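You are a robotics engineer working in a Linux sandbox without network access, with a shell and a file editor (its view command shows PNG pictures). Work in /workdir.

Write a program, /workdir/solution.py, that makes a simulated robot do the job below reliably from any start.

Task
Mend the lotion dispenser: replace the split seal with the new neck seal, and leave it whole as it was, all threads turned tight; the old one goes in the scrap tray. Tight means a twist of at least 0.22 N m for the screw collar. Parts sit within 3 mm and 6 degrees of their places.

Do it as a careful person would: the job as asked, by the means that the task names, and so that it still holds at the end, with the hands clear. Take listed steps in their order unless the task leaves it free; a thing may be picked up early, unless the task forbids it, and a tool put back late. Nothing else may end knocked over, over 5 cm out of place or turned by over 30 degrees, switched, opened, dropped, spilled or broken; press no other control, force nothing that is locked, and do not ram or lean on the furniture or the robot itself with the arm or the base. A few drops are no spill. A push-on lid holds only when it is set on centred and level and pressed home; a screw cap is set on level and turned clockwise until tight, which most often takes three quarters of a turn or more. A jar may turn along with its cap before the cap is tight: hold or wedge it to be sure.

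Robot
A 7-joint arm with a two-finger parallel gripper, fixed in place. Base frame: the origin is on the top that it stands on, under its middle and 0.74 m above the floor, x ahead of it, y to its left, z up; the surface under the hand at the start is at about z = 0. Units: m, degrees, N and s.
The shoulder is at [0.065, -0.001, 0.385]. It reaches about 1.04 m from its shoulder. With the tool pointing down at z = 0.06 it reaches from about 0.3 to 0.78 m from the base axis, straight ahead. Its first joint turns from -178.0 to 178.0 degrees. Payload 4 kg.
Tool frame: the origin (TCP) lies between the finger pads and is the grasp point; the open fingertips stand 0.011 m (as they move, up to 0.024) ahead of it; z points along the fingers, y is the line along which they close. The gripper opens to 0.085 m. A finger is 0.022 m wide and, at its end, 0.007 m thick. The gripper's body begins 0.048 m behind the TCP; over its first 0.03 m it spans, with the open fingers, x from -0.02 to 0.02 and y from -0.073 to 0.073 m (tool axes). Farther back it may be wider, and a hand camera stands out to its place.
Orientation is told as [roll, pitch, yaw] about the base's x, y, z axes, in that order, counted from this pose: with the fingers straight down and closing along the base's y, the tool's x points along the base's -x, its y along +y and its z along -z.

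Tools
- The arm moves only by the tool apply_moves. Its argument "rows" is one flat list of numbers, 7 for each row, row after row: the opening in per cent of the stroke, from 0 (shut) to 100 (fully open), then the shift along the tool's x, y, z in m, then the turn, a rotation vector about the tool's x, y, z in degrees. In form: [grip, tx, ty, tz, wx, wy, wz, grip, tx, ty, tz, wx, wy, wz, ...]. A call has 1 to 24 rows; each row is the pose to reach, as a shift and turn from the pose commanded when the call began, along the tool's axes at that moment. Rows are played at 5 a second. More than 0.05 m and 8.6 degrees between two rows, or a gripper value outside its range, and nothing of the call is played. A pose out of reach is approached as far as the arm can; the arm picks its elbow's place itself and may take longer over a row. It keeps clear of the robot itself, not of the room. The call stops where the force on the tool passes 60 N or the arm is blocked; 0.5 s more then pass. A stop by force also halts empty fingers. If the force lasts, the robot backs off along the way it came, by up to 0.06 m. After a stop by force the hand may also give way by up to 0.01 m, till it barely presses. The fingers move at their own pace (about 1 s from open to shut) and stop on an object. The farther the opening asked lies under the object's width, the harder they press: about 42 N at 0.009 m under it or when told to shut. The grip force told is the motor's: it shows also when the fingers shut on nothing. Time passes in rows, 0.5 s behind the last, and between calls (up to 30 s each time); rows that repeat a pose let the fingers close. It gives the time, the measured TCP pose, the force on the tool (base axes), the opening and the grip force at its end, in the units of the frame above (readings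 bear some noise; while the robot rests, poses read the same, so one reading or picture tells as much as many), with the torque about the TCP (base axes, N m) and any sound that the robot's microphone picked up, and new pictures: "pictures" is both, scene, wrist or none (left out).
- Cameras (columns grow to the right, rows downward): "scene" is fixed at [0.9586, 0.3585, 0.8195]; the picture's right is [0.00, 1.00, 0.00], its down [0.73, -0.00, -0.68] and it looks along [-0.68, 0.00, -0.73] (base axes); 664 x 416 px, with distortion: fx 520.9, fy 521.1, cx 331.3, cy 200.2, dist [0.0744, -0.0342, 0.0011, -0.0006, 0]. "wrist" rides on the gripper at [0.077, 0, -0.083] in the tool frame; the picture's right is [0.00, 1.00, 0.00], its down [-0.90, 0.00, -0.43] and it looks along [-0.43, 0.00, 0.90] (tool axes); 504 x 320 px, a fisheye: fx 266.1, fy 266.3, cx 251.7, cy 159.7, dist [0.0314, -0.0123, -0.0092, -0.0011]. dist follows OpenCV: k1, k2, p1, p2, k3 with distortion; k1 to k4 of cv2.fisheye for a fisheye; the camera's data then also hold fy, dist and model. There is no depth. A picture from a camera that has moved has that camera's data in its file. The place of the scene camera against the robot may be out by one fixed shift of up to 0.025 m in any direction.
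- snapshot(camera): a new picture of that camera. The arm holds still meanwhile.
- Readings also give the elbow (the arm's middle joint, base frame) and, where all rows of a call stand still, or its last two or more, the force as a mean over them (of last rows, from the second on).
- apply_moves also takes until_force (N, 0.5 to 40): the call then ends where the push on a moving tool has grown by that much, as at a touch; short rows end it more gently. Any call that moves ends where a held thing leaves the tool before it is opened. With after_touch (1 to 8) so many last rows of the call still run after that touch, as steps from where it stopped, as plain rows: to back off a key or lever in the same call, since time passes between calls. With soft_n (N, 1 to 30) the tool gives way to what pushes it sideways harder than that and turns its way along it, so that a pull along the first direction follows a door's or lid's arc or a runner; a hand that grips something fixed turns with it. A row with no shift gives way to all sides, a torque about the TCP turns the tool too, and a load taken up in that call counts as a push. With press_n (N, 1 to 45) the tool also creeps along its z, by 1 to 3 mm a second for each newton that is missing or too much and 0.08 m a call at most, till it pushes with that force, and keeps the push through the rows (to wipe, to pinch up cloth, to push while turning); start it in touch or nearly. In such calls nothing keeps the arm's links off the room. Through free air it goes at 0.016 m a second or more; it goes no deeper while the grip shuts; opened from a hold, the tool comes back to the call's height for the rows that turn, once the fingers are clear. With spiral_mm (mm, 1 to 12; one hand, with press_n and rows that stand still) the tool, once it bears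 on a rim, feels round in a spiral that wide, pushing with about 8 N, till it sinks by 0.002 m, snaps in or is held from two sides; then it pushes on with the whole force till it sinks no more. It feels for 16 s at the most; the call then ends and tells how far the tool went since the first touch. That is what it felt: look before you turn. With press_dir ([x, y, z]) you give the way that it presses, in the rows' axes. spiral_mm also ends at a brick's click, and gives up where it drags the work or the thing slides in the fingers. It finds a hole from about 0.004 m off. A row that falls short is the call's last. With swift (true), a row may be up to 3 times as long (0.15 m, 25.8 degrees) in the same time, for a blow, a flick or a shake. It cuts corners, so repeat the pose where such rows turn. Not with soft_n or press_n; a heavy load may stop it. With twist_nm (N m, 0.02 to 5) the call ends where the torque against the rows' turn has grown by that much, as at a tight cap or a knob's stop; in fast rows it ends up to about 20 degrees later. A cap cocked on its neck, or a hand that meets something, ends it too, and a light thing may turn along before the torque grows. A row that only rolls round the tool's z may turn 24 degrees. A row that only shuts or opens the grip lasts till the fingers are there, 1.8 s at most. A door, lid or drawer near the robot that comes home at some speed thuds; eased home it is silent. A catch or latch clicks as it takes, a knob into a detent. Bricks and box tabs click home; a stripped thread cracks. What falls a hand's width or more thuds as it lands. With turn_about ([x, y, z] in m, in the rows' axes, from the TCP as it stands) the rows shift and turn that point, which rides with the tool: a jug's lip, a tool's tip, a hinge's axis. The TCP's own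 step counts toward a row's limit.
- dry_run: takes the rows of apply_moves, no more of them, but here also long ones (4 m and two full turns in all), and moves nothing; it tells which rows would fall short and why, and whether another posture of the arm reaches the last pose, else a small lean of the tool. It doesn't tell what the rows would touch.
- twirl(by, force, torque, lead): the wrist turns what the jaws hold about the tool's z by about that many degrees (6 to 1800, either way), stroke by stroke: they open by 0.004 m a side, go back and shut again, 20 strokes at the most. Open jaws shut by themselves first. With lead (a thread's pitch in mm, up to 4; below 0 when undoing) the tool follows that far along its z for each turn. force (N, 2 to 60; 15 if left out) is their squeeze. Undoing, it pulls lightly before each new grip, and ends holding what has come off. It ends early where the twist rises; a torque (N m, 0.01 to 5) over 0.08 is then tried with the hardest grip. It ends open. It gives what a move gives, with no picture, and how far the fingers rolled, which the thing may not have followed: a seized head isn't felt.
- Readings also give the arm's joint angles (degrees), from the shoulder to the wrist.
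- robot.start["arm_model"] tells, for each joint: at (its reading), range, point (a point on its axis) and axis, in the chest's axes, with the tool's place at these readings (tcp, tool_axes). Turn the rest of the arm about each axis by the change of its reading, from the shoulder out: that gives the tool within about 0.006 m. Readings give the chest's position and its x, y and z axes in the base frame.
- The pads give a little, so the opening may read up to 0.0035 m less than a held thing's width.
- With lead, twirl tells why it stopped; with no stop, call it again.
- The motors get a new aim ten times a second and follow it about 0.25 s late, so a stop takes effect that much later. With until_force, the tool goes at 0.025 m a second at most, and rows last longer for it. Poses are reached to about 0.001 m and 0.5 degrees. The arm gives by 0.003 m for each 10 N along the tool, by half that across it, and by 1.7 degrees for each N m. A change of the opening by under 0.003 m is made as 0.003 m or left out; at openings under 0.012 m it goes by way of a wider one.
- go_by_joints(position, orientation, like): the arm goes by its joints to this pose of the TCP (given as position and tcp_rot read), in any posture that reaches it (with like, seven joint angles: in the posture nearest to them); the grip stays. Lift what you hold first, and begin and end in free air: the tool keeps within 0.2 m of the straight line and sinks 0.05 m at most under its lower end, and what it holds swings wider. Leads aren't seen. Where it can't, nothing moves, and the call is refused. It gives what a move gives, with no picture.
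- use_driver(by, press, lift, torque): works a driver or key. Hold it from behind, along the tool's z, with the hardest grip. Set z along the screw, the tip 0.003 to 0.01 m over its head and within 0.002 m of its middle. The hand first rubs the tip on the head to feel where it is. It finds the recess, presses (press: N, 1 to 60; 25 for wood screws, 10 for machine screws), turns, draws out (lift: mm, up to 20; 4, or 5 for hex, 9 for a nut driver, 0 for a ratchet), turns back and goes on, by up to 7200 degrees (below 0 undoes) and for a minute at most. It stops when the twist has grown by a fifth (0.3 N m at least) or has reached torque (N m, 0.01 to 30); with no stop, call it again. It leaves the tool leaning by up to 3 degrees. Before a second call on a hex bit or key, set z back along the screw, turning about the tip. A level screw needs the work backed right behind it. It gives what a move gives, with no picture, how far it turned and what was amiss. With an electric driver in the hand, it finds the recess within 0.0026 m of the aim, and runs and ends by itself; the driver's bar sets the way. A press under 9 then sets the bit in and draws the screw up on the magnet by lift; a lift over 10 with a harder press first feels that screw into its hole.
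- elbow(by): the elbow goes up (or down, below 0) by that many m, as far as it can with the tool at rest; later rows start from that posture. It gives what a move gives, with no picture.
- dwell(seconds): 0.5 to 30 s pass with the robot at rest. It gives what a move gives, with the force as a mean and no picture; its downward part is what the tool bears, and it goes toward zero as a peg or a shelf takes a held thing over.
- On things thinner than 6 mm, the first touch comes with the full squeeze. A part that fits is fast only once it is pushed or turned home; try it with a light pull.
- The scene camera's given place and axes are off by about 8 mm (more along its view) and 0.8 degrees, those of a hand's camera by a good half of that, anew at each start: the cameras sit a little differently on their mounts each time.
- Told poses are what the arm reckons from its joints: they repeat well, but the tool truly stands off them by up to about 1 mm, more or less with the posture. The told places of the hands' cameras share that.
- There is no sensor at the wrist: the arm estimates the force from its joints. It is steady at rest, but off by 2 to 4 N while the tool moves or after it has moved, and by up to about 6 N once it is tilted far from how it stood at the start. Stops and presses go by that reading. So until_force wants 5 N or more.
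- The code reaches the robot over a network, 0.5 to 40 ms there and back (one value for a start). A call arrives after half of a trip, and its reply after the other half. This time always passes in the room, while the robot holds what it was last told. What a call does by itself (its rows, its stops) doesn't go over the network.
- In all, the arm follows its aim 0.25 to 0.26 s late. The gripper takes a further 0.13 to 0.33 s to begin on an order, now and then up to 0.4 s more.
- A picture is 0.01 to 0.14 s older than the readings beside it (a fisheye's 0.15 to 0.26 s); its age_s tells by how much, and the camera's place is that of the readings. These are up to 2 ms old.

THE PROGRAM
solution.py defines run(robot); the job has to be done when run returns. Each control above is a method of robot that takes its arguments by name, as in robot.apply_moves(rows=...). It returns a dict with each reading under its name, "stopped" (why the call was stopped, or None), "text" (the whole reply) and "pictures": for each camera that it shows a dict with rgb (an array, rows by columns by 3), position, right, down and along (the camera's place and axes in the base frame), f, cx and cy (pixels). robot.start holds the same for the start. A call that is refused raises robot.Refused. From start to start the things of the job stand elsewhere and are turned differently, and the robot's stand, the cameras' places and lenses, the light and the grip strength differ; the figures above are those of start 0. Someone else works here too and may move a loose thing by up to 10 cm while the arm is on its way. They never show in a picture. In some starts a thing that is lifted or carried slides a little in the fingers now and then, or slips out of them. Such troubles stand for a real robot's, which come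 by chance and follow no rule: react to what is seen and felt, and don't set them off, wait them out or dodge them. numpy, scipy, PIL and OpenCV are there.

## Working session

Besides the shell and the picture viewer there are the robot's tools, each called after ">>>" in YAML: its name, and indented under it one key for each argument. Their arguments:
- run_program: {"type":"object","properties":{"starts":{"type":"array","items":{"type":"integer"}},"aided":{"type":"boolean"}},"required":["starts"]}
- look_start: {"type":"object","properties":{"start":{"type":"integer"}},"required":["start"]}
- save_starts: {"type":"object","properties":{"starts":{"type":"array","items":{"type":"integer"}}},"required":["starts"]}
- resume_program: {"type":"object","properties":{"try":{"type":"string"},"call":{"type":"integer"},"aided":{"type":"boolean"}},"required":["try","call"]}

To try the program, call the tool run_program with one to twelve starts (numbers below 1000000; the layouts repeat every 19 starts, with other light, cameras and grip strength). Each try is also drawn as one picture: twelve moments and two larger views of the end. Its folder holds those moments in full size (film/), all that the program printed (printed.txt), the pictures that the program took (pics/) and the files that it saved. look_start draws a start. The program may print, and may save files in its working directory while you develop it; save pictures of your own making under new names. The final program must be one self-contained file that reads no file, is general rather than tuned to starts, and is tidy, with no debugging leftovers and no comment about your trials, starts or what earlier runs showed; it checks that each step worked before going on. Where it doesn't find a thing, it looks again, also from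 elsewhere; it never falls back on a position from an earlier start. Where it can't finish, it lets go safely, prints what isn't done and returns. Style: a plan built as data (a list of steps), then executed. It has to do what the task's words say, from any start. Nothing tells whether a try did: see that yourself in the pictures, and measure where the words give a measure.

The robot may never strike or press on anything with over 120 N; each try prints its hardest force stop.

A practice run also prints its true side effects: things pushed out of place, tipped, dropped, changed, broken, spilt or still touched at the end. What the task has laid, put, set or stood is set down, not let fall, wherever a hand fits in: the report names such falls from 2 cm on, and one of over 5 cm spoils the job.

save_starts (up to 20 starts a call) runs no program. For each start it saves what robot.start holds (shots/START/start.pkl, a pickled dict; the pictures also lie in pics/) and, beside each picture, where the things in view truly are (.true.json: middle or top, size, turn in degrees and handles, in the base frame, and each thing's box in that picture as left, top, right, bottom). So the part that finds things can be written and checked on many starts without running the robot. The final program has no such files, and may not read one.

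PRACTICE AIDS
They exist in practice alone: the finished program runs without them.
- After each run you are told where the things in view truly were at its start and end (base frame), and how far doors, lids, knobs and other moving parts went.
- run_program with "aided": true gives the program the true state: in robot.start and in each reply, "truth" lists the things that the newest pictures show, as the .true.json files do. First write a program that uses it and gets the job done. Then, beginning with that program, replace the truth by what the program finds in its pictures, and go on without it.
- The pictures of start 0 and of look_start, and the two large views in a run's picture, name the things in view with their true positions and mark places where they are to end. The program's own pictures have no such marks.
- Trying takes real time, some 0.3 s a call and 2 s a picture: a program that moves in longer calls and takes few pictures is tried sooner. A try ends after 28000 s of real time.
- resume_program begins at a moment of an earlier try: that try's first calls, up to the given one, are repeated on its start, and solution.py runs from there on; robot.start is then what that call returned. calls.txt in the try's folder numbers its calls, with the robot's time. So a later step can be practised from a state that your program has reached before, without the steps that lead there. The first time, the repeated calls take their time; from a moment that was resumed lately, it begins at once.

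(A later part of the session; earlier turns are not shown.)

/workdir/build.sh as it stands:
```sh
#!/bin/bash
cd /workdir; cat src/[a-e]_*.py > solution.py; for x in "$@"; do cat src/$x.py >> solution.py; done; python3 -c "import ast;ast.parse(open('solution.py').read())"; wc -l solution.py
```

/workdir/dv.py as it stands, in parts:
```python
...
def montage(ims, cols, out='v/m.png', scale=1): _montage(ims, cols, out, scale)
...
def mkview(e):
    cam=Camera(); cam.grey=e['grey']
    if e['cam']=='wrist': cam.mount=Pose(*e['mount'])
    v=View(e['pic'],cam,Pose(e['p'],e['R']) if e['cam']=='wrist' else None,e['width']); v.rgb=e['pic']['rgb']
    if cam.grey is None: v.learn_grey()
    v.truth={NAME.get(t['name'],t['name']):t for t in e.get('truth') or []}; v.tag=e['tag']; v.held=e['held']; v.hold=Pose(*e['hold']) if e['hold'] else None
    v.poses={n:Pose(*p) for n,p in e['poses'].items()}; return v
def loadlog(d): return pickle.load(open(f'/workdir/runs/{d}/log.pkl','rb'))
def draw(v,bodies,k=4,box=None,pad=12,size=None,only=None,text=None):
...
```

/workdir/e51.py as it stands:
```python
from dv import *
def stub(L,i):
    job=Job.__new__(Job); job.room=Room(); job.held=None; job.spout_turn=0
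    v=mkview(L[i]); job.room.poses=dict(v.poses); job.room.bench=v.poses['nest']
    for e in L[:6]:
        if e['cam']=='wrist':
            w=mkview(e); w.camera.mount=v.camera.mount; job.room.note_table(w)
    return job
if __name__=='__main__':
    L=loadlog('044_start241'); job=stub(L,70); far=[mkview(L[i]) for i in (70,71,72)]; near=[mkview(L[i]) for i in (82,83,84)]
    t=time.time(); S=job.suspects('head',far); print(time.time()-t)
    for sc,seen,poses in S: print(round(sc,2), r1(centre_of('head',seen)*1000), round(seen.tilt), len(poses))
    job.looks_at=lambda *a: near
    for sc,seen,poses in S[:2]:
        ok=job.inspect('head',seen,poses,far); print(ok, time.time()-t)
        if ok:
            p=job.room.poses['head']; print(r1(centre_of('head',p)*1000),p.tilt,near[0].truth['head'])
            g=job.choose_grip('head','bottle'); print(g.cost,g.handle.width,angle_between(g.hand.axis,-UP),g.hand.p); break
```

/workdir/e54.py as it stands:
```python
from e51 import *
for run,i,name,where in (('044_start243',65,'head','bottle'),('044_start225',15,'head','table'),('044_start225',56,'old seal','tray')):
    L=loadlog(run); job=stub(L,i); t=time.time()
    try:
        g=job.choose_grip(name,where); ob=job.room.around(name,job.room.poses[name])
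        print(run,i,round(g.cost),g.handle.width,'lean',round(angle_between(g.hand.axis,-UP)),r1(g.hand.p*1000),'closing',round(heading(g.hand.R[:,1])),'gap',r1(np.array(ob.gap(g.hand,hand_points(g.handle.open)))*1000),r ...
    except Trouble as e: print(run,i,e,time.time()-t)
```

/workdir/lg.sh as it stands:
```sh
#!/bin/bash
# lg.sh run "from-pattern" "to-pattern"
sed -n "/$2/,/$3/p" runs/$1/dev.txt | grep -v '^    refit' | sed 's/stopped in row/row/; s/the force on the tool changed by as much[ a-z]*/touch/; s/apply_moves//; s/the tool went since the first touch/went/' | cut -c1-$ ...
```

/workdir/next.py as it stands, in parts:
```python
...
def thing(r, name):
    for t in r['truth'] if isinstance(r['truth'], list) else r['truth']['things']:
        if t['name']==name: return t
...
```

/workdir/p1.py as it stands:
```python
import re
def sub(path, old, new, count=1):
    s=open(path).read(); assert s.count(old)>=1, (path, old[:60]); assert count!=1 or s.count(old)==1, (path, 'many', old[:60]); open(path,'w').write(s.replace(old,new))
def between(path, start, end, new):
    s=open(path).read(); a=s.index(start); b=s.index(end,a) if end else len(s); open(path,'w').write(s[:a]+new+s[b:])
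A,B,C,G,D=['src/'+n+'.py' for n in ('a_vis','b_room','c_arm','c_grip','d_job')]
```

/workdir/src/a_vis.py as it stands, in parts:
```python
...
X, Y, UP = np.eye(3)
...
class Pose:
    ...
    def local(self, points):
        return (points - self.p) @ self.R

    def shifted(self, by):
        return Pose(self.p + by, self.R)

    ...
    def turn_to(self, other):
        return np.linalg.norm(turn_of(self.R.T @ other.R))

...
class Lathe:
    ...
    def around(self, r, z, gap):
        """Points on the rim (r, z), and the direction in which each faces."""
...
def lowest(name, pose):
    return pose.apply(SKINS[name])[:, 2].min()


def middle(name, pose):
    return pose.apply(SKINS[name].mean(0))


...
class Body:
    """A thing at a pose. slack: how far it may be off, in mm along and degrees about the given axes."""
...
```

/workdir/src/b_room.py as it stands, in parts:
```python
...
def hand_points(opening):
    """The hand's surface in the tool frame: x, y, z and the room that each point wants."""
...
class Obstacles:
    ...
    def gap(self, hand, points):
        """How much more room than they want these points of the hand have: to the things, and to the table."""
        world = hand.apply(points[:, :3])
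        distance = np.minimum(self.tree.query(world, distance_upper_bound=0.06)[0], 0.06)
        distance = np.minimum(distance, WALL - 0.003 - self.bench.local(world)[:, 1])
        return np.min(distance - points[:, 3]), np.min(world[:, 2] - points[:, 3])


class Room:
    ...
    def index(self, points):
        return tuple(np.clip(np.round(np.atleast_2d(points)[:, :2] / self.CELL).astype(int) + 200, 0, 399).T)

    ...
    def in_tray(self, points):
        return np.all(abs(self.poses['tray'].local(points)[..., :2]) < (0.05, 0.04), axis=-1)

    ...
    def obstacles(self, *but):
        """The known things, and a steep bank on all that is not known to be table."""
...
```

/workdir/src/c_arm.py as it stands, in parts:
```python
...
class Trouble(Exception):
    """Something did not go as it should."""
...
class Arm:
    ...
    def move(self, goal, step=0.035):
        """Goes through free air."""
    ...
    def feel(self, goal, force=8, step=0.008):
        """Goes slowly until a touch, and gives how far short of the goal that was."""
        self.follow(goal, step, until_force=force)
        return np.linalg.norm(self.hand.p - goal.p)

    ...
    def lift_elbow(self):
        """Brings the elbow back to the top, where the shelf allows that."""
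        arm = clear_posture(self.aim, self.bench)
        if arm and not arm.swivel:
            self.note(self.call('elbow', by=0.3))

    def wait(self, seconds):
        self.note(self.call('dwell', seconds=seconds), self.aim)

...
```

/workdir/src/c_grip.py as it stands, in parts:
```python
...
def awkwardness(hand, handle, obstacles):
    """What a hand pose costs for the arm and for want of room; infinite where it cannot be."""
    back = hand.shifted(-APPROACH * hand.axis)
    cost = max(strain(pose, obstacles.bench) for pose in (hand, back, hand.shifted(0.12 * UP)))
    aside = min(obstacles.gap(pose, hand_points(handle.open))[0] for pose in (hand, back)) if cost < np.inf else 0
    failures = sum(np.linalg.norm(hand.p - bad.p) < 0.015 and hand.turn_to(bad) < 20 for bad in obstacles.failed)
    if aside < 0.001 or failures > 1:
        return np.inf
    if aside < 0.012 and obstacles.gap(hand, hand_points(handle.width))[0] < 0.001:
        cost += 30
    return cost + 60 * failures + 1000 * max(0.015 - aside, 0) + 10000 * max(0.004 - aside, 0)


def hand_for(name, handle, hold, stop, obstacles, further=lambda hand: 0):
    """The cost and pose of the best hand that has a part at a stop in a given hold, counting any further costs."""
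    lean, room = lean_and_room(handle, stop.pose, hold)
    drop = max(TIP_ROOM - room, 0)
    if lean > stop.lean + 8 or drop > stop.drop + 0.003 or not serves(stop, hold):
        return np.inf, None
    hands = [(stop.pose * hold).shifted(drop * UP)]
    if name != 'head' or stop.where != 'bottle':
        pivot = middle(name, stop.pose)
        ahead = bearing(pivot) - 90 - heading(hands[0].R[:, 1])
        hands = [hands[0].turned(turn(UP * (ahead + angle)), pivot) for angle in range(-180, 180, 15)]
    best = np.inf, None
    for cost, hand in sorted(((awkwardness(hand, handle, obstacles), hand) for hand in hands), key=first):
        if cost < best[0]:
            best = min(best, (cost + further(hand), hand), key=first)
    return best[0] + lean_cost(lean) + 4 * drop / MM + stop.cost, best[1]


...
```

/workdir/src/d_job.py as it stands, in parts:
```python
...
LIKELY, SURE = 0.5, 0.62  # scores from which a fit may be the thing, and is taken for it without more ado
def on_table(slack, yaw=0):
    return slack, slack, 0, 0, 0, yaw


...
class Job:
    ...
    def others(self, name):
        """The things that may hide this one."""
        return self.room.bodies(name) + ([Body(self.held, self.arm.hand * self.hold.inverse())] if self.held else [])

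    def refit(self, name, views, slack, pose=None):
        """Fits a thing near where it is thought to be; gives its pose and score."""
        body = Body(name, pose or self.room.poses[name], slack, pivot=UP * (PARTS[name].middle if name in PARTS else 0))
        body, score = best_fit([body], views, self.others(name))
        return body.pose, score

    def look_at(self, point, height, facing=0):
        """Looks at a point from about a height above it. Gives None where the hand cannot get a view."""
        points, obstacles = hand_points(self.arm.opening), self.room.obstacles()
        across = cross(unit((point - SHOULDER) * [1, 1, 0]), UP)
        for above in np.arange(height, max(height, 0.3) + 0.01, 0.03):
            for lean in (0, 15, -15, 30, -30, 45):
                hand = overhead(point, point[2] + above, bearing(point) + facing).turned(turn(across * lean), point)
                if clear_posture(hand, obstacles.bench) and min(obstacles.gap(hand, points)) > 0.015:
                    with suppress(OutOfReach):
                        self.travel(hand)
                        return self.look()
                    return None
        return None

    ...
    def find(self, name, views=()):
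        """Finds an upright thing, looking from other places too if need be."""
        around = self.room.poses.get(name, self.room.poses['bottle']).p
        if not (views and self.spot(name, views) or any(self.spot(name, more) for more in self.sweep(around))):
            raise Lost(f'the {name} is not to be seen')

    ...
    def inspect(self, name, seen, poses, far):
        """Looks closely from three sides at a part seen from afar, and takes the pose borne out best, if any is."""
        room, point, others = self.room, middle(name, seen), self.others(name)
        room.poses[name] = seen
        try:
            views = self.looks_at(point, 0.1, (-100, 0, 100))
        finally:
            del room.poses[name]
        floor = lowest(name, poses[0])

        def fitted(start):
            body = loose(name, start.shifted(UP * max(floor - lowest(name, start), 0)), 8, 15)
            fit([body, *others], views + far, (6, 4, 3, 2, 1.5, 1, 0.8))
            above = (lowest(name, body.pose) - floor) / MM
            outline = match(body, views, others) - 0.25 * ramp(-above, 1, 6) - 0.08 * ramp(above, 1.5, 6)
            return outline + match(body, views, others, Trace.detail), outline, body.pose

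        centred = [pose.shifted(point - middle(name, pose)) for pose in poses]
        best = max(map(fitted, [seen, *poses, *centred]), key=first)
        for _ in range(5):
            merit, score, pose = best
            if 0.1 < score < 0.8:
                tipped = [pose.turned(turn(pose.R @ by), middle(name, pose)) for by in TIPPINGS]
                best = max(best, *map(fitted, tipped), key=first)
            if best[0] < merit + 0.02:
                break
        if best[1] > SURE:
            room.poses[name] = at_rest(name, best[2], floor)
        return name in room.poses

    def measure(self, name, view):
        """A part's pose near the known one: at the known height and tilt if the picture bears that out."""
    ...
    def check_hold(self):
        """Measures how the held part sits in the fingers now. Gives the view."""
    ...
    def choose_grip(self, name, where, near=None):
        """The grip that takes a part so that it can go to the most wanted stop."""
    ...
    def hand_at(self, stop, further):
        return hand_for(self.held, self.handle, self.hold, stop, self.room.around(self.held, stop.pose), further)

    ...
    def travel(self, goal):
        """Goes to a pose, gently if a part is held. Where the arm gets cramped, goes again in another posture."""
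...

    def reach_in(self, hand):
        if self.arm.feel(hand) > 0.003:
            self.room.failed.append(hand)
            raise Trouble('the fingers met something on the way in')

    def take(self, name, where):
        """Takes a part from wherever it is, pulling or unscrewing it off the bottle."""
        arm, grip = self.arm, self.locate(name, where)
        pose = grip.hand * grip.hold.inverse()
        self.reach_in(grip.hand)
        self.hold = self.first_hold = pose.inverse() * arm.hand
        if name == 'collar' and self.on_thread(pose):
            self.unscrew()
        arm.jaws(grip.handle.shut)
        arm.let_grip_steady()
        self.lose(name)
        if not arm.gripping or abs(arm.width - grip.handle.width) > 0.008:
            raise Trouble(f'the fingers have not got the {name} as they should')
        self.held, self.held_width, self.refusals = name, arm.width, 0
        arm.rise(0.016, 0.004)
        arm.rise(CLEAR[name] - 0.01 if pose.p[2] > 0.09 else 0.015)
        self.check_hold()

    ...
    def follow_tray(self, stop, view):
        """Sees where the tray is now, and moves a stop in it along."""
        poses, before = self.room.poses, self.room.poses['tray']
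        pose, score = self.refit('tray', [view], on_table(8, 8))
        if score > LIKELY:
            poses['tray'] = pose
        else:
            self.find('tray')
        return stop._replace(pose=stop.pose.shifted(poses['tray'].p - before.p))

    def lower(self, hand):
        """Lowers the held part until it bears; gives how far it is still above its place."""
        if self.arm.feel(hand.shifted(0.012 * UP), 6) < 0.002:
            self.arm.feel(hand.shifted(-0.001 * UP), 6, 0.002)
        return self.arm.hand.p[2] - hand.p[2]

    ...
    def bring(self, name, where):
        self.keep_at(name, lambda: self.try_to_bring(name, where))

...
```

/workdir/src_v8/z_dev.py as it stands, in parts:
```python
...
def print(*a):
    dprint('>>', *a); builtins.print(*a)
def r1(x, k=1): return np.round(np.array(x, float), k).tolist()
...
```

View /workdir/runs/046_start246/film.png

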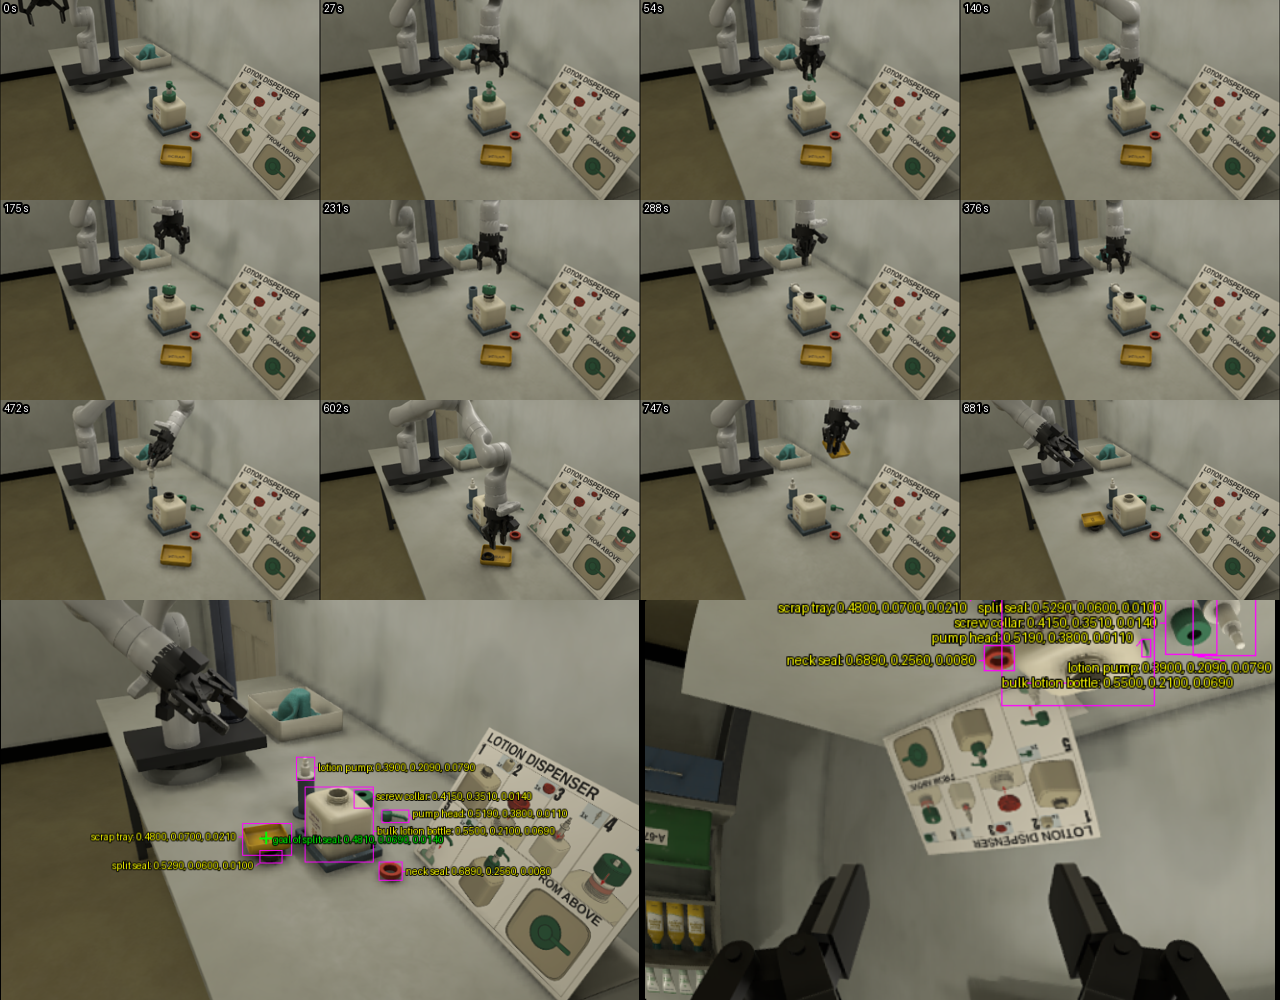

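```bash
cd /workdir; ls runs/046_start246; grep -H "INJECT old seal" runs/*/dev.txt | cut -c1-150
```

```text
calls.txt
dev.txt
film
film.png
log.pkl
pics
printed.txt
solution.py
runs/023_start203/dev.txt:INJECT old seal #155 from [0.12, 0.01, 0.21] to [0.132, 0.014, 0.02] tilt 35
runs/030_start208/dev.txt:INJECT old seal #330 from [0.14, -0.05, 0.21] to [0.16, -0.027, 0.008] tilt 0
runs/030_start210/dev.txt:INJECT old seal #117 from [0.06, -0.01, 0.21] to [0.086, -0.019, 0.022] tilt 128
runs/035_start213/dev.txt:INJECT old seal #386 from [0.17, 0.05, 0.19] to [0.13, 0.082, 0.008] tilt 180
runs/035_start217/dev.txt:INJECT old seal #260 from [0.23, 0.01, 0.19] to [0.142, 0.103, 0.008] tilt 180
runs/035_start221/dev.txt:INJECT old seal #114 from [0.12, -0.0, 0.19] to [0.111, -0.006, 0.02] tilt 61
runs/035_start310/dev.txt:INJECT old seal #249 from [0.1, -0.03, 0.19] to [0.038, -0.012, 0.133] tilt 31
runs/037_start221/dev.txt:INJECT old seal #113 from [0.12, -0.0, 0.19] to [0.09, 0.046, 0.021] tilt 140
runs/037_start226/dev.txt:INJECT old seal #306 from [0.03, -0.0, 0.19] to [0.041, -0.005, 0.132] tilt 27
runs/037_start227/dev.txt:INJECT old seal #224 from [0.12, -0.05, 0.19] to [0.158, -0.037, 0.008] tilt 0
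runs/037_start229/dev.txt:INJECT old seal #346 from [0.25, -0.05, 0.18] to [0.313, -0.15, 0.008] tilt 0
runs/037_start232/dev.txt:INJECT old seal #119 from [0.27, 0.09, 0.16] to [0.259, 0.083, 0.012] tilt 0
runs/040_start236/dev.txt:INJECT old seal #733 from [0.04, 0.0, 0.18] to [0.043, 0.004, 0.132] tilt 27
runs/040_start238/dev.txt:INJECT old seal #120 from [0.11, -0.0, 0.15] to [0.141, 0.022, 0.008] tilt 0
runs/044_start225/dev.txt:INJECT old seal #256 from [0.18, -0.17, 0.08] to [0.128, -0.11, 0.008] tilt 180
runs/044_start241/dev.txt:INJECT old seal #119 from [0.13, 0.01, 0.11] to [0.146, 0.004, 0.012] tilt 180
runs/046_start246/dev.txt:INJECT old seal #323 from [0.21, -0.08, 0.07] to [0.201, -0.116, 0.012] tilt 180
runs/046_start250/dev.txt:INJECT old seal #360 from [0.02, 0.0, 0.19] to [0.013, 0.004, 0.141] tilt 0
```

```bash
cd /workdir; ./lg.sh 037_start232 "INJECT old seal" "== look at the open" 200; echo; ./lg.sh 044_start241 "INJECT old seal" "== look at the open" 200; cat > e55.py <<'E'
from e51 import *
L=loadlog('046_start246'); job=stub(L,65)
job.room.poses['old seal']=job.measure('old seal',mkview(L[65]))[0]
g=job.choose_grip('old seal','tray'); ob=job.room.around('old seal',job.room.poses['old seal'])
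print(g.cost,r1(g.hand.p*1000),[r1(np.array(ob.gap(g.hand,hand_points(w)))*1000) for w in (g.handle.open,g.handle.width,g.handle.shut)])
print(r1(job.room.poses['tray'].local(job.room.poses['old seal'].p)*1000), r1(job.room.poses['tray'].R.T@g.hand.R,2))
ims=[draw(mkview(L[i]),[Body(n,p) for n,p in mkview(L[i]).poses.items()],box=(0,0,504,320),k=1.3,text=str(i)) for i in (65,66,67)]
montage(ims,3)
E
python3 e55.py
```

```text
INJECT old seal #119 from [0.27, 0.09, 0.16] to [0.259, 0.083, 0.012] tilt 0
>>   old seal: injected drop
    recover #122 held None [716.0, 194.0, 204.0]
    inspect [27] #147 old seal True [710.7, 191.6, 4.0] tilt 0 err [0.7, -0.4, -0.2] tilt 0.0/0
    choose_grip old seal w45 lean 0U roll -45 strain 3 at [711.0, 192.0, 34.0]
    measure [28] old seal 0.76 [710.6, 192.3, 4.0] err [0.7, 0.2, -0.2] tilt 0.0/0
    choose_grip old seal w45 lean 0U roll -45 strain 3 at [711.0, 192.0, 34.0]
    #156 301.5  row 2: the held thing left the tool; the commande {} [0.7106, 0.1918, 0.0342] [-0.2, 0.9, 1.9] 0.0405
    check_hold [29] old seal in hand [-0.3, -0.1, 30.0] [-0.1, -0.1, -0.3] sc 0.73 w 0.0405 f 3.7 err [0.3, 0.2, -0.3] tilt 0.3/0
    choose_stop tray tilt 0 lean 0D roll -60 strain 4 at [716.0, 195.0, 34.0]
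    choose_stop tray tilt 0 lean 0D roll -60 strain 4 at [717.0, 196.0, 34.0]
    check_hold [31] old seal in hand [-0.4, -0.2, 30.2] [-0.2, -0.1, -0.3] sc 0.73 w 0.0405 f 4.1 err [0.5, 0.2, -0.2] tilt 0.1/0
    lower 0.1
    measure [32] old seal 0.78 [717.0, 196.5, 4.0] err [0.1, 0.5, -0.2] tilt 0.0/0
== look at the open neck #174 t=319.2

INJECT old seal #119 from [0.13, 0.01, 0.11] to [0.146, 0.004, 0.012] tilt 180
>>   old seal: injected drop
    recover #122 held None [583.0, 24.0, 151.0]
    inspect [26] #145 old seal True [595.5, 14.2, 19.6] tilt 180 err [-0.5, 1.2, -0.2] tilt 180.0/180
    choose_grip old seal w45 lean 5D roll 13 strain 1 at [597.0, 15.0, 25.0]
    measure [27] old seal 0.64 [595.4, 13.9, 19.6] err [-0.7, 0.9, -0.2] tilt 180.0/180
    choose_grip old seal w45 lean 15D roll 11 strain 1 at [601.0, 15.0, 28.0]
    #155 305.4  row 2: the held thing left the tool; the commande {} [0.6013, 0.0159, 0.0286] [-1.8, 0.0, 1.0] 0.0392
    check_hold [28] old seal in hand [-5.2, -0.6, 12.1] [0.2, 165.9, 0.4] sc 0.63 w 0.0392 f 5.2 err [-3.4, 0.1, -1.9] tilt 179.1/180
    choose_stop tray tilt 180 lean 14D roll -11 strain 1 at [613.0, 23.0, 30.0]
    check_hold [29] old seal in hand [-5.4, -0.3, 12.0] [0.1, 166.1, 1.0] sc 0.77 w 0.0392 f 5.2 err [-2.7, 1.4, -0.8] tilt 179.5/179
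    lower -0.7
    measure [30] old seal 0.68 [609.0, 26.8, 19.6] err [0.0, 0.8, -0.2] tilt 180.0/180
== look at the open neck #171 t=321.8
308.21835665876523 [748.9, 99.8, 27.0] [[1.1, 3.9], [0.8, 2.2], [-0.9, 1.5]]
[-34.2, -13.1, 19.6] [[-0.05, -1.0, -0.04], [-0.76, 0.07, -0.64], [0.64, 0.0, -0.77]]
```

View /workdir/v/m.png

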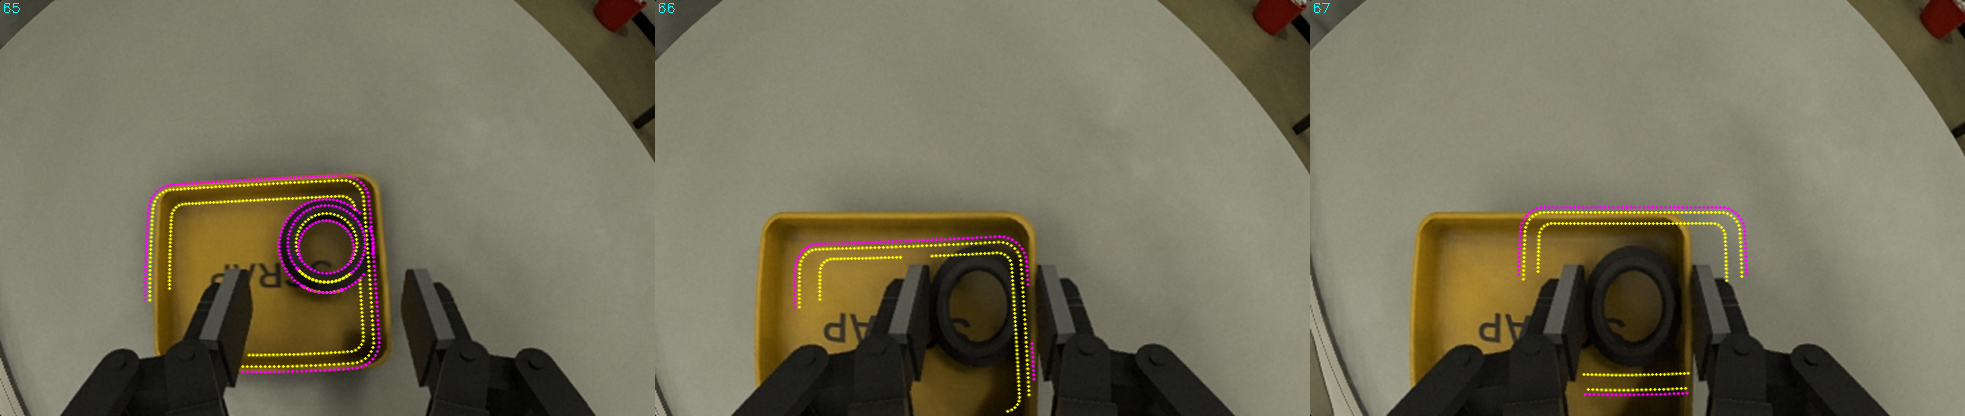

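```bash
cd /workdir; grep -H "INJECT collar\|INJECT new seal" runs/0[34][0-9]*/dev.txt | sed 's/runs.//; s/.dev.txt:INJECT//' | cut -c1-150; grep -H "INJECT pump" runs/04[0-9]*/dev.txt | sed 's/runs.//; s/.dev.txt:INJECT//'; ./lg.sh 046_start243 "== put the pump back" "== set the" 200;  ./lg.sh 046_start248 "== pull the head" "== unscrew" 180 | head -40
```

```text
030_start200 new seal #382 from [0.03, -0.07, 0.21] to [0.017, -0.098, 0.008] tilt 0
030_start204 new seal #231 from [0.03, -0.02, 0.21] to [0.046, -0.016, 0.125] tilt 0
030_start204 collar #445 from [-0.07, -0.18, 0.25] to [-0.044, -0.169, 0.014] tilt 0
030_start207 collar #66 from [-0.01, 0.05, 0.26] to [0.155, 0.316, 0.017] tilt 174
030_start208 collar #455 from [-0.04, 0.13, 0.26] to [-0.033, 0.209, 0.014] tilt 0
030_start211 collar #66 from [-0.07, -0.09, 0.26] to [0.002, -0.129, 0.014] tilt 180
030_start211 new seal #229 from [0.07, -0.03, 0.21] to [0.126, 0.067, 0.008] tilt 180
030_start211 collar #412 from [-0.02, -0.02, 0.25] to [-0.026, -0.028, 0.145] tilt 90
035_start213 collar #65 from [0.05, -0.01, 0.24] to [0.31, -0.055, 0.014] tilt 180
035_start215 new seal #147 from [0.13, -0.08, 0.09] to [0.13, -0.082, 0.008] tilt 0
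035_start215 collar #246 from [-0.06, -0.11, 0.24] to [-0.067, -0.173, 0.014] tilt 0
035_start218 collar #88 from [-0.06, 0.08, 0.24] to [-0.108, 0.411, 0.027] tilt 90
035_start220 new seal #342 from [0.1, -0.11, 0.19] to [0.114, -0.016, 0.008] tilt 180
035_start223 collar #158 from [-0.05, -0.13, 0.24] to [-0.057, -0.123, 0.014] tilt 180
035_start223 collar #492 from [-0.09, -0.22, 0.2] to [-0.103, -0.28, 0.014] tilt 0
037_start214 new seal #298 from [0.02, 0.01, 0.18] to [0.025, 0.007, 0.136] tilt 52
037_start218 collar #76 from [-0.05, 0.07, 0.19] to [-0.044, 0.384, 0.014] tilt 180
037_start225 collar #71 from [0.21, 0.03, 0.08] to [0.198, -0.026, 0.014] tilt 0
037_start225 collar #469 from [-0.0, -0.0, 0.24] to [-0.0, 0.0, 0.141] tilt 0
037_start226 collar #70 from [-0.02, 0.1, 0.15] to [-0.059, 0.173, 0.014] tilt 180
037_start226 collar #481 from [-0.01, 0.06, 0.21] to [-0.023, 0.199, 0.028] tilt 90
037_start229 new seal #424 from [0.06, -0.08, 0.16] to [0.08, -0.1, 0.008] tilt 0
037_start229 collar #572 from [-0.01, 0.04, 0.24] to [-0.039, 0.099, 0.027] tilt 90
037_start230 collar #212 from [-0.11, -0.13, 0.09] to [-0.113, -0.144, 0.014] tilt 0
037_start232 collar #349 from [0.14, -0.04, 0.11] to [0.151, -0.119, 0.014] tilt 180
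040_start218 collar #85 from [-0.0, -0.07, 0.2] to [0.007, -0.092, 0.028] tilt 90
040_start218 collar #420 from [-0.0, -0.0, 0.24] to [0.003, -0.113, 0.014] tilt 0
040_start225 collar #76 from [-0.0, -0.15, 0.08] to [0.014, -0.178, 0.014] tilt 0
040_start231 collar #611 from [0.0, -0.15, 0.08] to [0.003, -0.153, 0.014] tilt 0
040_start233 collar #555 from [-0.0, -0.11, 0.16] to [0.004, -0.158, 0.014] tilt 0
040_start234 new seal #327 from [0.11, -0.07, 0.11] to [0.118, -0.075, 0.008] tilt 0
040_start235 collar #67 from [-0.06, -0.14, 0.13] to [-0.051, -0.128, 0.014] tilt 0
040_start237 collar #393 from [-0.05, -0.05, 0.21] to [-0.079, -0.1, 0.028] tilt 90
040_start238 new seal #229 from [0.06, -0.15, 0.1] to [0.074, -0.172, 0.008] tilt 0
040_start238 collar #329 from [-0.06, -0.19, 0.1] to [-0.069, -0.216, 0.014] tilt 0
040_start239 collar #298 from [-0.08, 0.07, 0.16] to [-0.118, 0.149, 0.014] tilt 180
040_start240 new seal #186 from [0.14, -0.11, 0.09] to [0.156, -0.12, 0.008] tilt 0
044_start236 collar #398 from [0.05, -0.14, 0.14] to [0.044, -0.117, 0.014] tilt 0
044_start236 new seal #521 from [0.09, -0.09, 0.13] to [0.112, -0.097, 0.008] tilt 0
044_start241 new seal #194 from [0.01, -0.03, 0.18] to [0.054, -0.153, 0.008] tilt 180
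044_start242 collar #69 from [-0.08, -0.2, 0.07] to [-0.077, -0.185, 0.014] tilt 0
044_start243 collar #68 from [-0.01, -0.02, 0.24] to [-0.132, -0.075, 0.014] tilt 0
044_start244 collar #262 from [-0.0, -0.04, 0.23] to [-0.135, -0.162, -0.726] tilt 180
046_start243 collar #64 from [-0.01, -0.02, 0.24] to [0.002, 0.004, 0.156] tilt 14
046_start245 new seal #144 from [0.03, 0.01, 0.18] to [0.12, -0.021, 0.008] tilt 0
046_start246 collar #66 from [-0.02, 0.02, 0.24] to [-0.001, 0.002, 0.164] tilt 15
046_start248 collar #425 from [-0.0, -0.14, 0.11] to [-0.015, -0.096, 0.014] tilt 0
046_start248 collar #604 from [-0.0, -0.04, 0.23] to [0.017, -0.099, 0.014] tilt 180
046_start249 collar #64 from [-0.0, -0.01, 0.24] to [-0.002, 0.002, 0.164] tilt 16
046_start251 new seal #486 from [0.02, -0.05, 0.18] to [-0.379, -2.114, -0.718] tilt 90
046_start252 collar #79 from [0.0, -0.12, 0.13] to [-0.024, -0.107, 0.014] tilt 0
046_start252 new seal #287 from [0.02, 0.01, 0.19] to [0.038, 0.016, 0.132] tilt 27
046_start252 collar #385 from [-0.0, -0.12, 0.12] to [0.022, -0.158, 0.014] tilt 0
046_start253 collar #66 from [-0.03, -0.07, 0.19] to [1.565, 0.049, -0.713] tilt 90
046_start254 collar #69 from [-0.08, -0.2, 0.07] to [-0.071, -0.175, 0.014] tilt 0
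046_start255 collar #391 from [0.08, -0.18, 0.1] to [0.105, -0.128, 0.014] tilt 180
040_start218 pump #301 from [-0.14, -0.0, 0.26] to [-0.128, 0.026, 0.017] tilt 80
040_start225 pump #146 from [-0.12, 0.0, 0.26] to [-0.246, -0.084, 0.017] tilt 80
040_start231 pump #489 from [-0.13, 0.0, 0.26] to [-0.092, 0.045, 0.017] tilt 79
040_start233 pump #266 from [-0.11, 0.0, 0.26] to [-0.11, -0.003, 0.017] tilt 79
040_start233 pump #435 from [-0.07, 0.0, 0.27] to [-0.124, 0.026, 0.017] tilt 79
040_start234 pump #183 from [-0.07, 0.0, 0.27] to [-0.113, 0.049, 0.017] tilt 79
040_start234 pump #405 from [-0.12, 0.0, 0.26] to [-0.145, -0.128, 0.017] tilt 79
040_start235 pump #218 from [-0.04, 0.0, 0.29] to [-0.364, -0.164, 0.017] tilt 79
040_start236 pump #94 from [-0.09, 0.0, 0.27] to [-0.129, 0.069, 0.017] tilt 79
040_start237 pump #162 from [-0.04, -0.0, 0.28] to [-0.139, -0.029, 0.02] tilt 86
040_start239 pump #567 from [-0.02, -0.0, 0.29] to [-0.145, 0.173, 0.017] tilt 79
040_start240 pump #91 from [-0.02, 0.0, 0.29] to [0.001, -0.001, 0.12] tilt 0
044_start242 pump #140 from [-0.09, 0.0, 0.27] to [-0.099, -0.034, 0.017] tilt 79
046_start246 pump #148 from [-0.04, -0.0, 0.28] to [-0.111, 0.002, 0.116] tilt 95
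046_start249 pump #253 from [-0.02, -0.0, 0.29] to [0.098, 0.137, 0.017] tilt 79
046_start250 pump #285 from [-0.05, 0.0, 0.28] to [-0.036, -0.123, 0.017] tilt 79
046_start250 pump #471 from [-0.11, 0.0, 0.27] to [-0.33, -0.025, 0.017] tilt 79
046_start251 pump #90 from [-0.14, 0.0, 0.25] to [-0.105, 0.032, 0.017] tilt 79
046_start252 pump #181 from [-0.12, 0.0, 0.26] to [-0.093, -0.051, 0.017] tilt 79
046_start255 pump #91 from [-0.09, 0.0, 0.27] to [-0.214, -0.006, 0.017] tilt 79
046_start255 pump #275 from [-0.02, 0.0, 0.29] to [0.13, 0.097, 0.017] tilt 79
== put the pump back #196 t=362.6
    choose_grip pump w22 lean 10D roll 0 strain 7 at [291.0, 10.0, 135.0]
    measure [36] pump 0.80 [288.9, 10.1, 102.0] err [-0.1, 0.1, -1.0] tilt 0.0/0
    choose_grip pump w22 lean 10D roll -0 strain 7 at [291.0, 10.0, 135.0]
    check_hold [37] pump in hand [3.8, 0.5, 35.6] [0.1, -10.2, 0.1] sc 0.71 w 0.0217 f 38.4 err [0.4, -0.2, 1.3] tilt 0.3/0
    choose_stop bottle tilt 0 lean 10D roll 0 strain 0 at [451.0, 10.0, 179.0]
    check_hold [38] pump in hand [4.4, 0.5, 35.1] [0.1, -9.8, 0.1] sc 0.77 w 0.0217 f 38.8 err [1.1, -0.3, 1.3] tilt 0.5/0
    #215 387.8  row 4: touch{} [0.4507, 0.0097, 0.2681] [1.0, -0.1, -2.5] 0.0217
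    lower 89.7
    feel_in 9.8
>>   pump: the pump does not go down into its place
    recover #218 held pump [451.0, 10.0, 288.0]
    choose_stop bottle tilt 0 lean 10D roll 0 strain 0 at [451.0, 10.0, 178.0]
    check_hold [39] pump in hand [4.1, 0.4, 35.1] [0.1, -9.9, 0.1] sc 0.78 w 0.0217 f 38.5 err [1.2, -0.4, 1.6] tilt 0.2/0
    #226 418.5  row 7: touch{} [0.4511, 0.0097, 0.1801] [-2.7, -1.2, 0.4] 0.0217
    lower 1.9
    measure [40] pump 0.77 [448.1, 9.2, 143.0] err [0.1, 0.2, -1.0] tilt 0.0/0
== set the collar on #230 t=422.2
== pull the head off #20 t=32.7
    choose_grip head w26 lean 0D roll -20 strain 1 at [500.0, 160.0, 204.0]
    measure [6] head 0.85 [500.0, 159.7, 178.0] err [-0.5, -0.2, 0.0] tilt 0.0/0 yaw 0.3
    choose_grip head w26 lean 0D roll -20 strain 1 at [500.0, 160.0, 204.0]
    #29 49.9   {'heard': 'pop'} [0.4999, 0.1595, 0.221] [0.4, 0.4, -1.1] 0.0259
    check_hold [7] head in hand [0.0, 0.5, 26.0] [0.1, 0.7, -0.2] sc 0.86 w 0.0259 f 27.8 err [-0.7, -0.6, 0.3] tilt 0.7/0 yaw -0.2
    choose_stop table tilt 0 lean 1U roll 0 strain 0 at [408.0, 310.0, 26.0]
    #34 56.3  row 12: the held thing left the tool; the command {} [0.4109, 0.3032, 0.0751] [-0.7, 1.0, 0.2] 0.0
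>>   head: it has slipped out of the fingers
    recover #38 held None [411.0, 303.0, 120.0]
    inspect [13] #67 head True [383.5, 245.4, 15.6] tilt 100 err [-0.0, 0.3, 0.9] tilt 100.3/101 yaw 1.0
    choose_grip head w26 lean 35D roll 5 strain 50 at [372.0, 250.0, 35.0]
    measure [14] head 0.98 [383.7, 245.0, 15.6] err [0.1, -0.0, 0.9] tilt 100.3/101 yaw 1.0
    choose_grip head w26 lean 35D roll 5 strain 50 at [373.0, 250.0, 35.0]
    check_hold [15] head in hand [0.7, 0.1, 21.6] [-41.9, 54.5, 67.2] sc 0.94 w 0.0252 f 27.8 err [-0.1, 0.0, 1.0] tilt 99.2/99 yaw 0.9
    choose_stop table tilt 20 lean 45U roll 150 strain 10 at [508.0, -55.0, 28.0]
    check_hold [16] head in hand [1.3, 0.5, 21.3] [-41.9, 53.8, 67.4] sc 0.87 w 0.0252 f 27.7 err [1.1, 0.3, 0.8] tilt 19.7/20 yaw 0.3
    lower -0.5
    inspect [22] #113 head True [480.7, -1.6, 21.7] tilt 180 err [0.2, 0.1, -0.3] tilt 180.0/180 yaw 0.9
    choose_grip head w26 lean 50D roll -21 strain 1 at [483.0, -9.0, 32.0]
    measure [23] head 0.90 [480.3, 1.5, 21.7] err [-0.0, 2.7, -0.3] tilt 180.0/180 yaw 2.5
    choose_grip head w26 lean 50D roll -21 strain 1 at [483.0, -6.0, 32.0]
    check_hold [24] head in hand [4.1, 0.7, 9.6] [101.6, 89.6, -50.3] sc 0.79 w 0.0252 f 27.9 err [-1.3, 0.9, 0.7] tilt 176.3/180 yaw -5.6
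    choose_stop table tilt 100 lean 27U roll -165 strain 11 at [501.0, -20.0, 30.0]
    check_hold [25] head in hand [4.0, -0.2, 9.7] [107.2, 85.7, -52.5] sc 0.88 w 0.0252 f 27.9 err [0.1, 0.4, 0.2] tilt 100.8/104 yaw -0.4
    check_hold [26] head in hand [3.3, 0.2, 8.7] [108.1, 86.4, -51.4] sc 0.91 w 0.0252 f 28.2 err [0.8, -0.2, 1.2] tilt 101.0/103 yaw -0.1
    lower -0.7
    #145 261.6   {'out of reach, approached as far as the arm can': 'row 12 (row 12: joint 6, 7 at its end (1 is at the shoulder); short by 0.002 m and 7.0 degrees)'} [0.4977, -0.0
    #146 262.4   {'out of reach, approached as far as the arm can': 'row 1 (row 1: joint 6, 7 at its end (1 is at the shoulder); short by 0.002 m and 7.0 degrees)'} [0.497, -0.0258
    #147 263.1   {'out of reach, approached as far as the arm can': 'row 1 (row 1: joint 6, 7 at its end (1 is at the shoulder); short by 0.01 m and 0.0 degrees)'} [0.4951, -0.0267
    #148 263.9   {'out of reach, approached as far as the arm can': 'row 1 (row 1: joint 6, 7 at its end (1 is at the shoulder); short by 0.03 m and 1.0 degrees)'} [0.4946, -0.0241
    #149 264.8 elbow  {'out of reach, approached as far as the arm can': 'row 1'} [0.4937, -0.0234, 0.3479] [0.3, -0.6, -0.3] 0.0853
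    #150 265.5   {'out of reach, approached as far as the arm can': 'row 1 (row 1: joint 6, 7 at its end (1 is at the shoulder); short by 0.021 m and 0.0 degrees)'} [0.4932, -0.023
    change_posture #160 (0,)
    inspect [32] #181 head True [493.4, -54.1, 15.0] tilt 99 err [-0.1, -0.4, 0.5] tilt 99.4/101 yaw 0.4
    choose_grip head w26 lean 27D roll -42 strain 30 at [485.0, -60.0, 35.0]
    measure [33] head 0.96 [493.5, -54.3, 15.0] err [0.1, -0.6, 0.5] tilt 99.4/101 yaw 0.4
    choose_grip head w26 lean 27D roll -42 strain 30 at [485.0, -60.0, 35.0]
    check_hold [34] head in hand [-0.2, -0.0, 21.8] [42.0, 71.9, -50.3] sc 0.97 w 0.0259 f 27.5 err [-0.1, -0.1, 1.0] tilt 99.5/100 yaw -0.4
    choose_stop table tilt 20 lean 63U roll -138 strain 28 at [454.0, -49.0, 27.0]
```

```bash
cd /workdir; cat > p23.py <<'E'
from p1 import *
between(G,"    if aside < 0.001 or failures > 1:","def hand_for(","""    if aside < 0.001 or failures > 1:
        return np.inf
    if aside < 0.015 and obstacles.gap(hand, hand_points(handle.width))[0] < 0.001:
        return np.inf
    return cost + 60 * failures + 1000 * max(0.015 - aside, 0) + 10000 * max(0.004 - aside, 0)


""")
sub(G,'''"""What a hand pose costs for the arm and for want of room; infinite where it cannot be."""''',
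      '''"""What a hand pose costs for the arm and for want of room. It is infinite where the arm does not reach,
    and where the fingers, open or shut, would meet another thing."""''')
sub(D,"""            del room.poses[name]
        floor = lowest(name, poses[0])
""","""            del room.poses[name]
        if np.linalg.norm(point - room.poses['tray'].p) < 0.09:
            self.refit_tray(views)
        floor = lowest(name, poses[0])
""")
sub(D,"""    def look_at(self, point, height, facing=0):""","""    def refit_tray(self, views):
        \"\"\"Takes in a small shift of the tray; tells whether it is borne out there.\"\"\"
        pose, score = self.refit('tray', views, on_table(8, 8))
        if score > LIKELY:
            self.room.poses['tray'] = pose
        return score > LIKELY

    def look_at(self, point, height, facing=0):""")
between(D,"        poses, before = self.room.poses, self.room.poses['tray']","    def lower(self","""        before = self.room.poses['tray']
        if not self.refit_tray([view]):
            self.find('tray')
        return stop._replace(pose=stop.pose.shifted(self.room.poses['tray'].p - before.p))

""")
between(D,"    def reach_in(self, hand):","    def take(self","""    @contextmanager
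    def going_for(self, hand):
        \"\"\"Notes a hand pose as one that has come to nothing, if the arm turns out not to get there.\"\"\"
        try:
            yield
        except (OutOfReach, Obstructed):
            self.room.failed.append(hand)
            raise

    def reach_in(self, hand):
        with self.going_for(hand):
            if self.arm.feel(hand) > 0.003:
                raise Obstructed('the fingers met something on the way in')

""")
E
echo
```

```text
(no output)
```

```bash
cd /workdir; python3 - <<'E'
s=open('p23.py').read()
s=s[:s.index('between(D,"    def reach_in')]
s+='''
sub(D,"        room, point, others = self.room, middle(name, seen), self.others(name)\\n","        room, point = self.room, middle(name, seen)\\n")
sub(D,"        floor = lowest(name, poses[0])\\n","        floor, others = lowest(name, poses[0]), self.others(name)\\n")
between(D,"    def reach_in(self, hand):","    def take(self","""    def reach_in(self, hand):
        \\"\\"\\"Goes in to a grip, which counts as failed until the hand is there.\\"\\"\\"
        self.room.failed.append(hand)
        if self.arm.feel(hand) > 0.003:
            raise Trouble('the fingers met something on the way in')
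        self.room.failed.pop()

""")
between(D,"        for _ in range(3):\\n            try:\\n                self.travel(hand.shifted(UP * (clear","        if stop.where in ('bottle', 'stand') and high","""        try:
            stop, hand = self.line_up(stop, hand, clear)
            high = self.lower(hand)
        except OutOfReach:
            self.room.failed.append(hand)
            self.shun(stop)
            raise
""")
sub(D,"    def shun(self, stop):","""    def line_up(self, stop, hand, clear):
        \\"\\"\\"Brings the held part just clear over a stop, allowing for how it sits in the fingers by then.\\"\\"\\"
        for _ in range(3):
            self.travel(hand.shifted(UP * (clear + 0.005)))
            view, before = self.check_hold(), hand
            if stop.where == 'tray':
                stop = self.follow_tray(stop, view)
            _, hand = self.hand_at(stop, before.turn_to)
            if hand is None:
                raise Trouble(f'the {self.held} has slid too far in the fingers')
            if hand.turn_to(before) < 8 and np.linalg.norm(hand.p - before.p) < 0.015:
                break
        self.arm.move(hand.shifted(UP * clear))
        return stop, hand

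    def shun(self, stop):""")
sub(D,"""gives how far it is still above its place.\\"\\"\\"
""","""gives how far it is still above its place.\\"\\"\\"
        self.arm.heard = ''
""")
sub(D,"""        arm.wait(3)
""","""        elif isinstance(trouble, OutOfReach):
            with suppress(OutOfReach):
                arm.lift_elbow()
        arm.wait(3)
""")
sub(D,"""    def look_at_neck(self):""","""    def scrap(self, name):
        \\"\\"\\"Lays a part in the tray. One that has fallen in is laid down anew, unless it lies too near the rim.\\"\\"\\"
        try:
            self.bring(name, 'tray')
        except Stuck:
            if not self.room.is_scrapped(name):
                raise

    def look_at_neck(self):""")
sub(D,"""            if self.room.in_tray(middle(name, pose)) and middle(name, pose)[2] < 0.02:
""","""            if self.room.is_scrapped(name):
""")
sub(D,"Job.bring, ('old seal', 'tray')),","Job.scrap, ('old seal',)),")
sub(B,"""    def leaflet(self, table):""","""    def is_scrapped(self, name):
        centre = middle(name, self.poses[name]) if name in self.poses else None
        return centre is not None and self.in_tray(centre) and centre[2] < 0.02

    def leaflet(self, table):""")
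'''
open('p23.py','w').write(s)
E
python3 p23.py; ./build.sh; sed -n '/    def put(self/,/    def shun/p' src/d_job.py; python3 e54.py; python3 e55.py
```

```text
1948 solution.py
    def put(self, where):
        """Carries the held part to its goal or to a stage on the way, lowers it by feel and lets go. Gives the stop."""
        arm, name = self.arm, self.held
        stop, hand = self.choose_stop(where)
        clear = 0.035 if stop.where in ('table', 'tray') else CLEAR[name]
        try:
            stop, hand = self.line_up(stop, hand, clear)
            high = self.lower(hand)
        except OutOfReach:
            self.room.failed.append(hand)
            self.shun(stop)
            raise
        if stop.where in ('bottle', 'stand') and high > ON_RIM.get(name, np.inf):
            high = self.feel_in(hand)
        if name == 'head' and stop.where == 'bottle':
            high = self.snap_on(hand)
        if high > 0.006 and not (stop.where == 'table' and self.refusals > 2):
            arm.rise(clear - high, 0.008)
            self.shun(stop)
            raise Trouble(f'the {name} does not go down into its place')
        self.held, self.room.poses[name] = None, self.left_at(stop, hand)
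        arm.jaws(self.handle.open)
        arm.back_off(APPROACH)
        return stop

    def line_up(self, stop, hand, clear):
        """Brings the held part just clear over a stop, allowing for how it sits in the fingers by then."""
        for _ in range(3):
            self.travel(hand.shifted(UP * (clear + 0.005)))
            view, before = self.check_hold(), hand
            if stop.where == 'tray':
                stop = self.follow_tray(stop, view)
            _, hand = self.hand_at(stop, before.turn_to)
            if hand is None:
                raise Trouble(f'the {self.held} has slid too far in the fingers')
            if hand.turn_to(before) < 8 and np.linalg.norm(hand.p - before.p) < 0.015:
                break
        self.arm.move(hand.shifted(UP * clear))
        return stop, hand

    def shun(self, stop):
044_start243 65 166 0.008 lean 20 [596.2, -104.8, 47.0] closing 34 gap [1.7, 19.2] [1.0, 18.9] 111.1
044_start225 15 45 0.026 lean 10 [507.7, 122.4, 29.2] closing -94 gap [10.8, 5.6] [11.1, 2.7] 1.2
044_start225 56 32 0.045 lean 0 [527.8, -1.6, 24.4] closing -165 gap [5.1, 3.7] [4.1, 1.5] 2.9Traceback (most recent call last):
  File "/workdir/e55.py", line 4, in <module>
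    g=job.choose_grip('old seal','tray'); ob=job.room.around('old seal',job.room.poses['old seal'])
  File "<string>", line 357, in choose_grip
dv.Stuck: the hand cannot get at the old seal
```

```bash
cd /workdir; ./build.sh z_dev y_inject
```

```text
2058 solution.py
```

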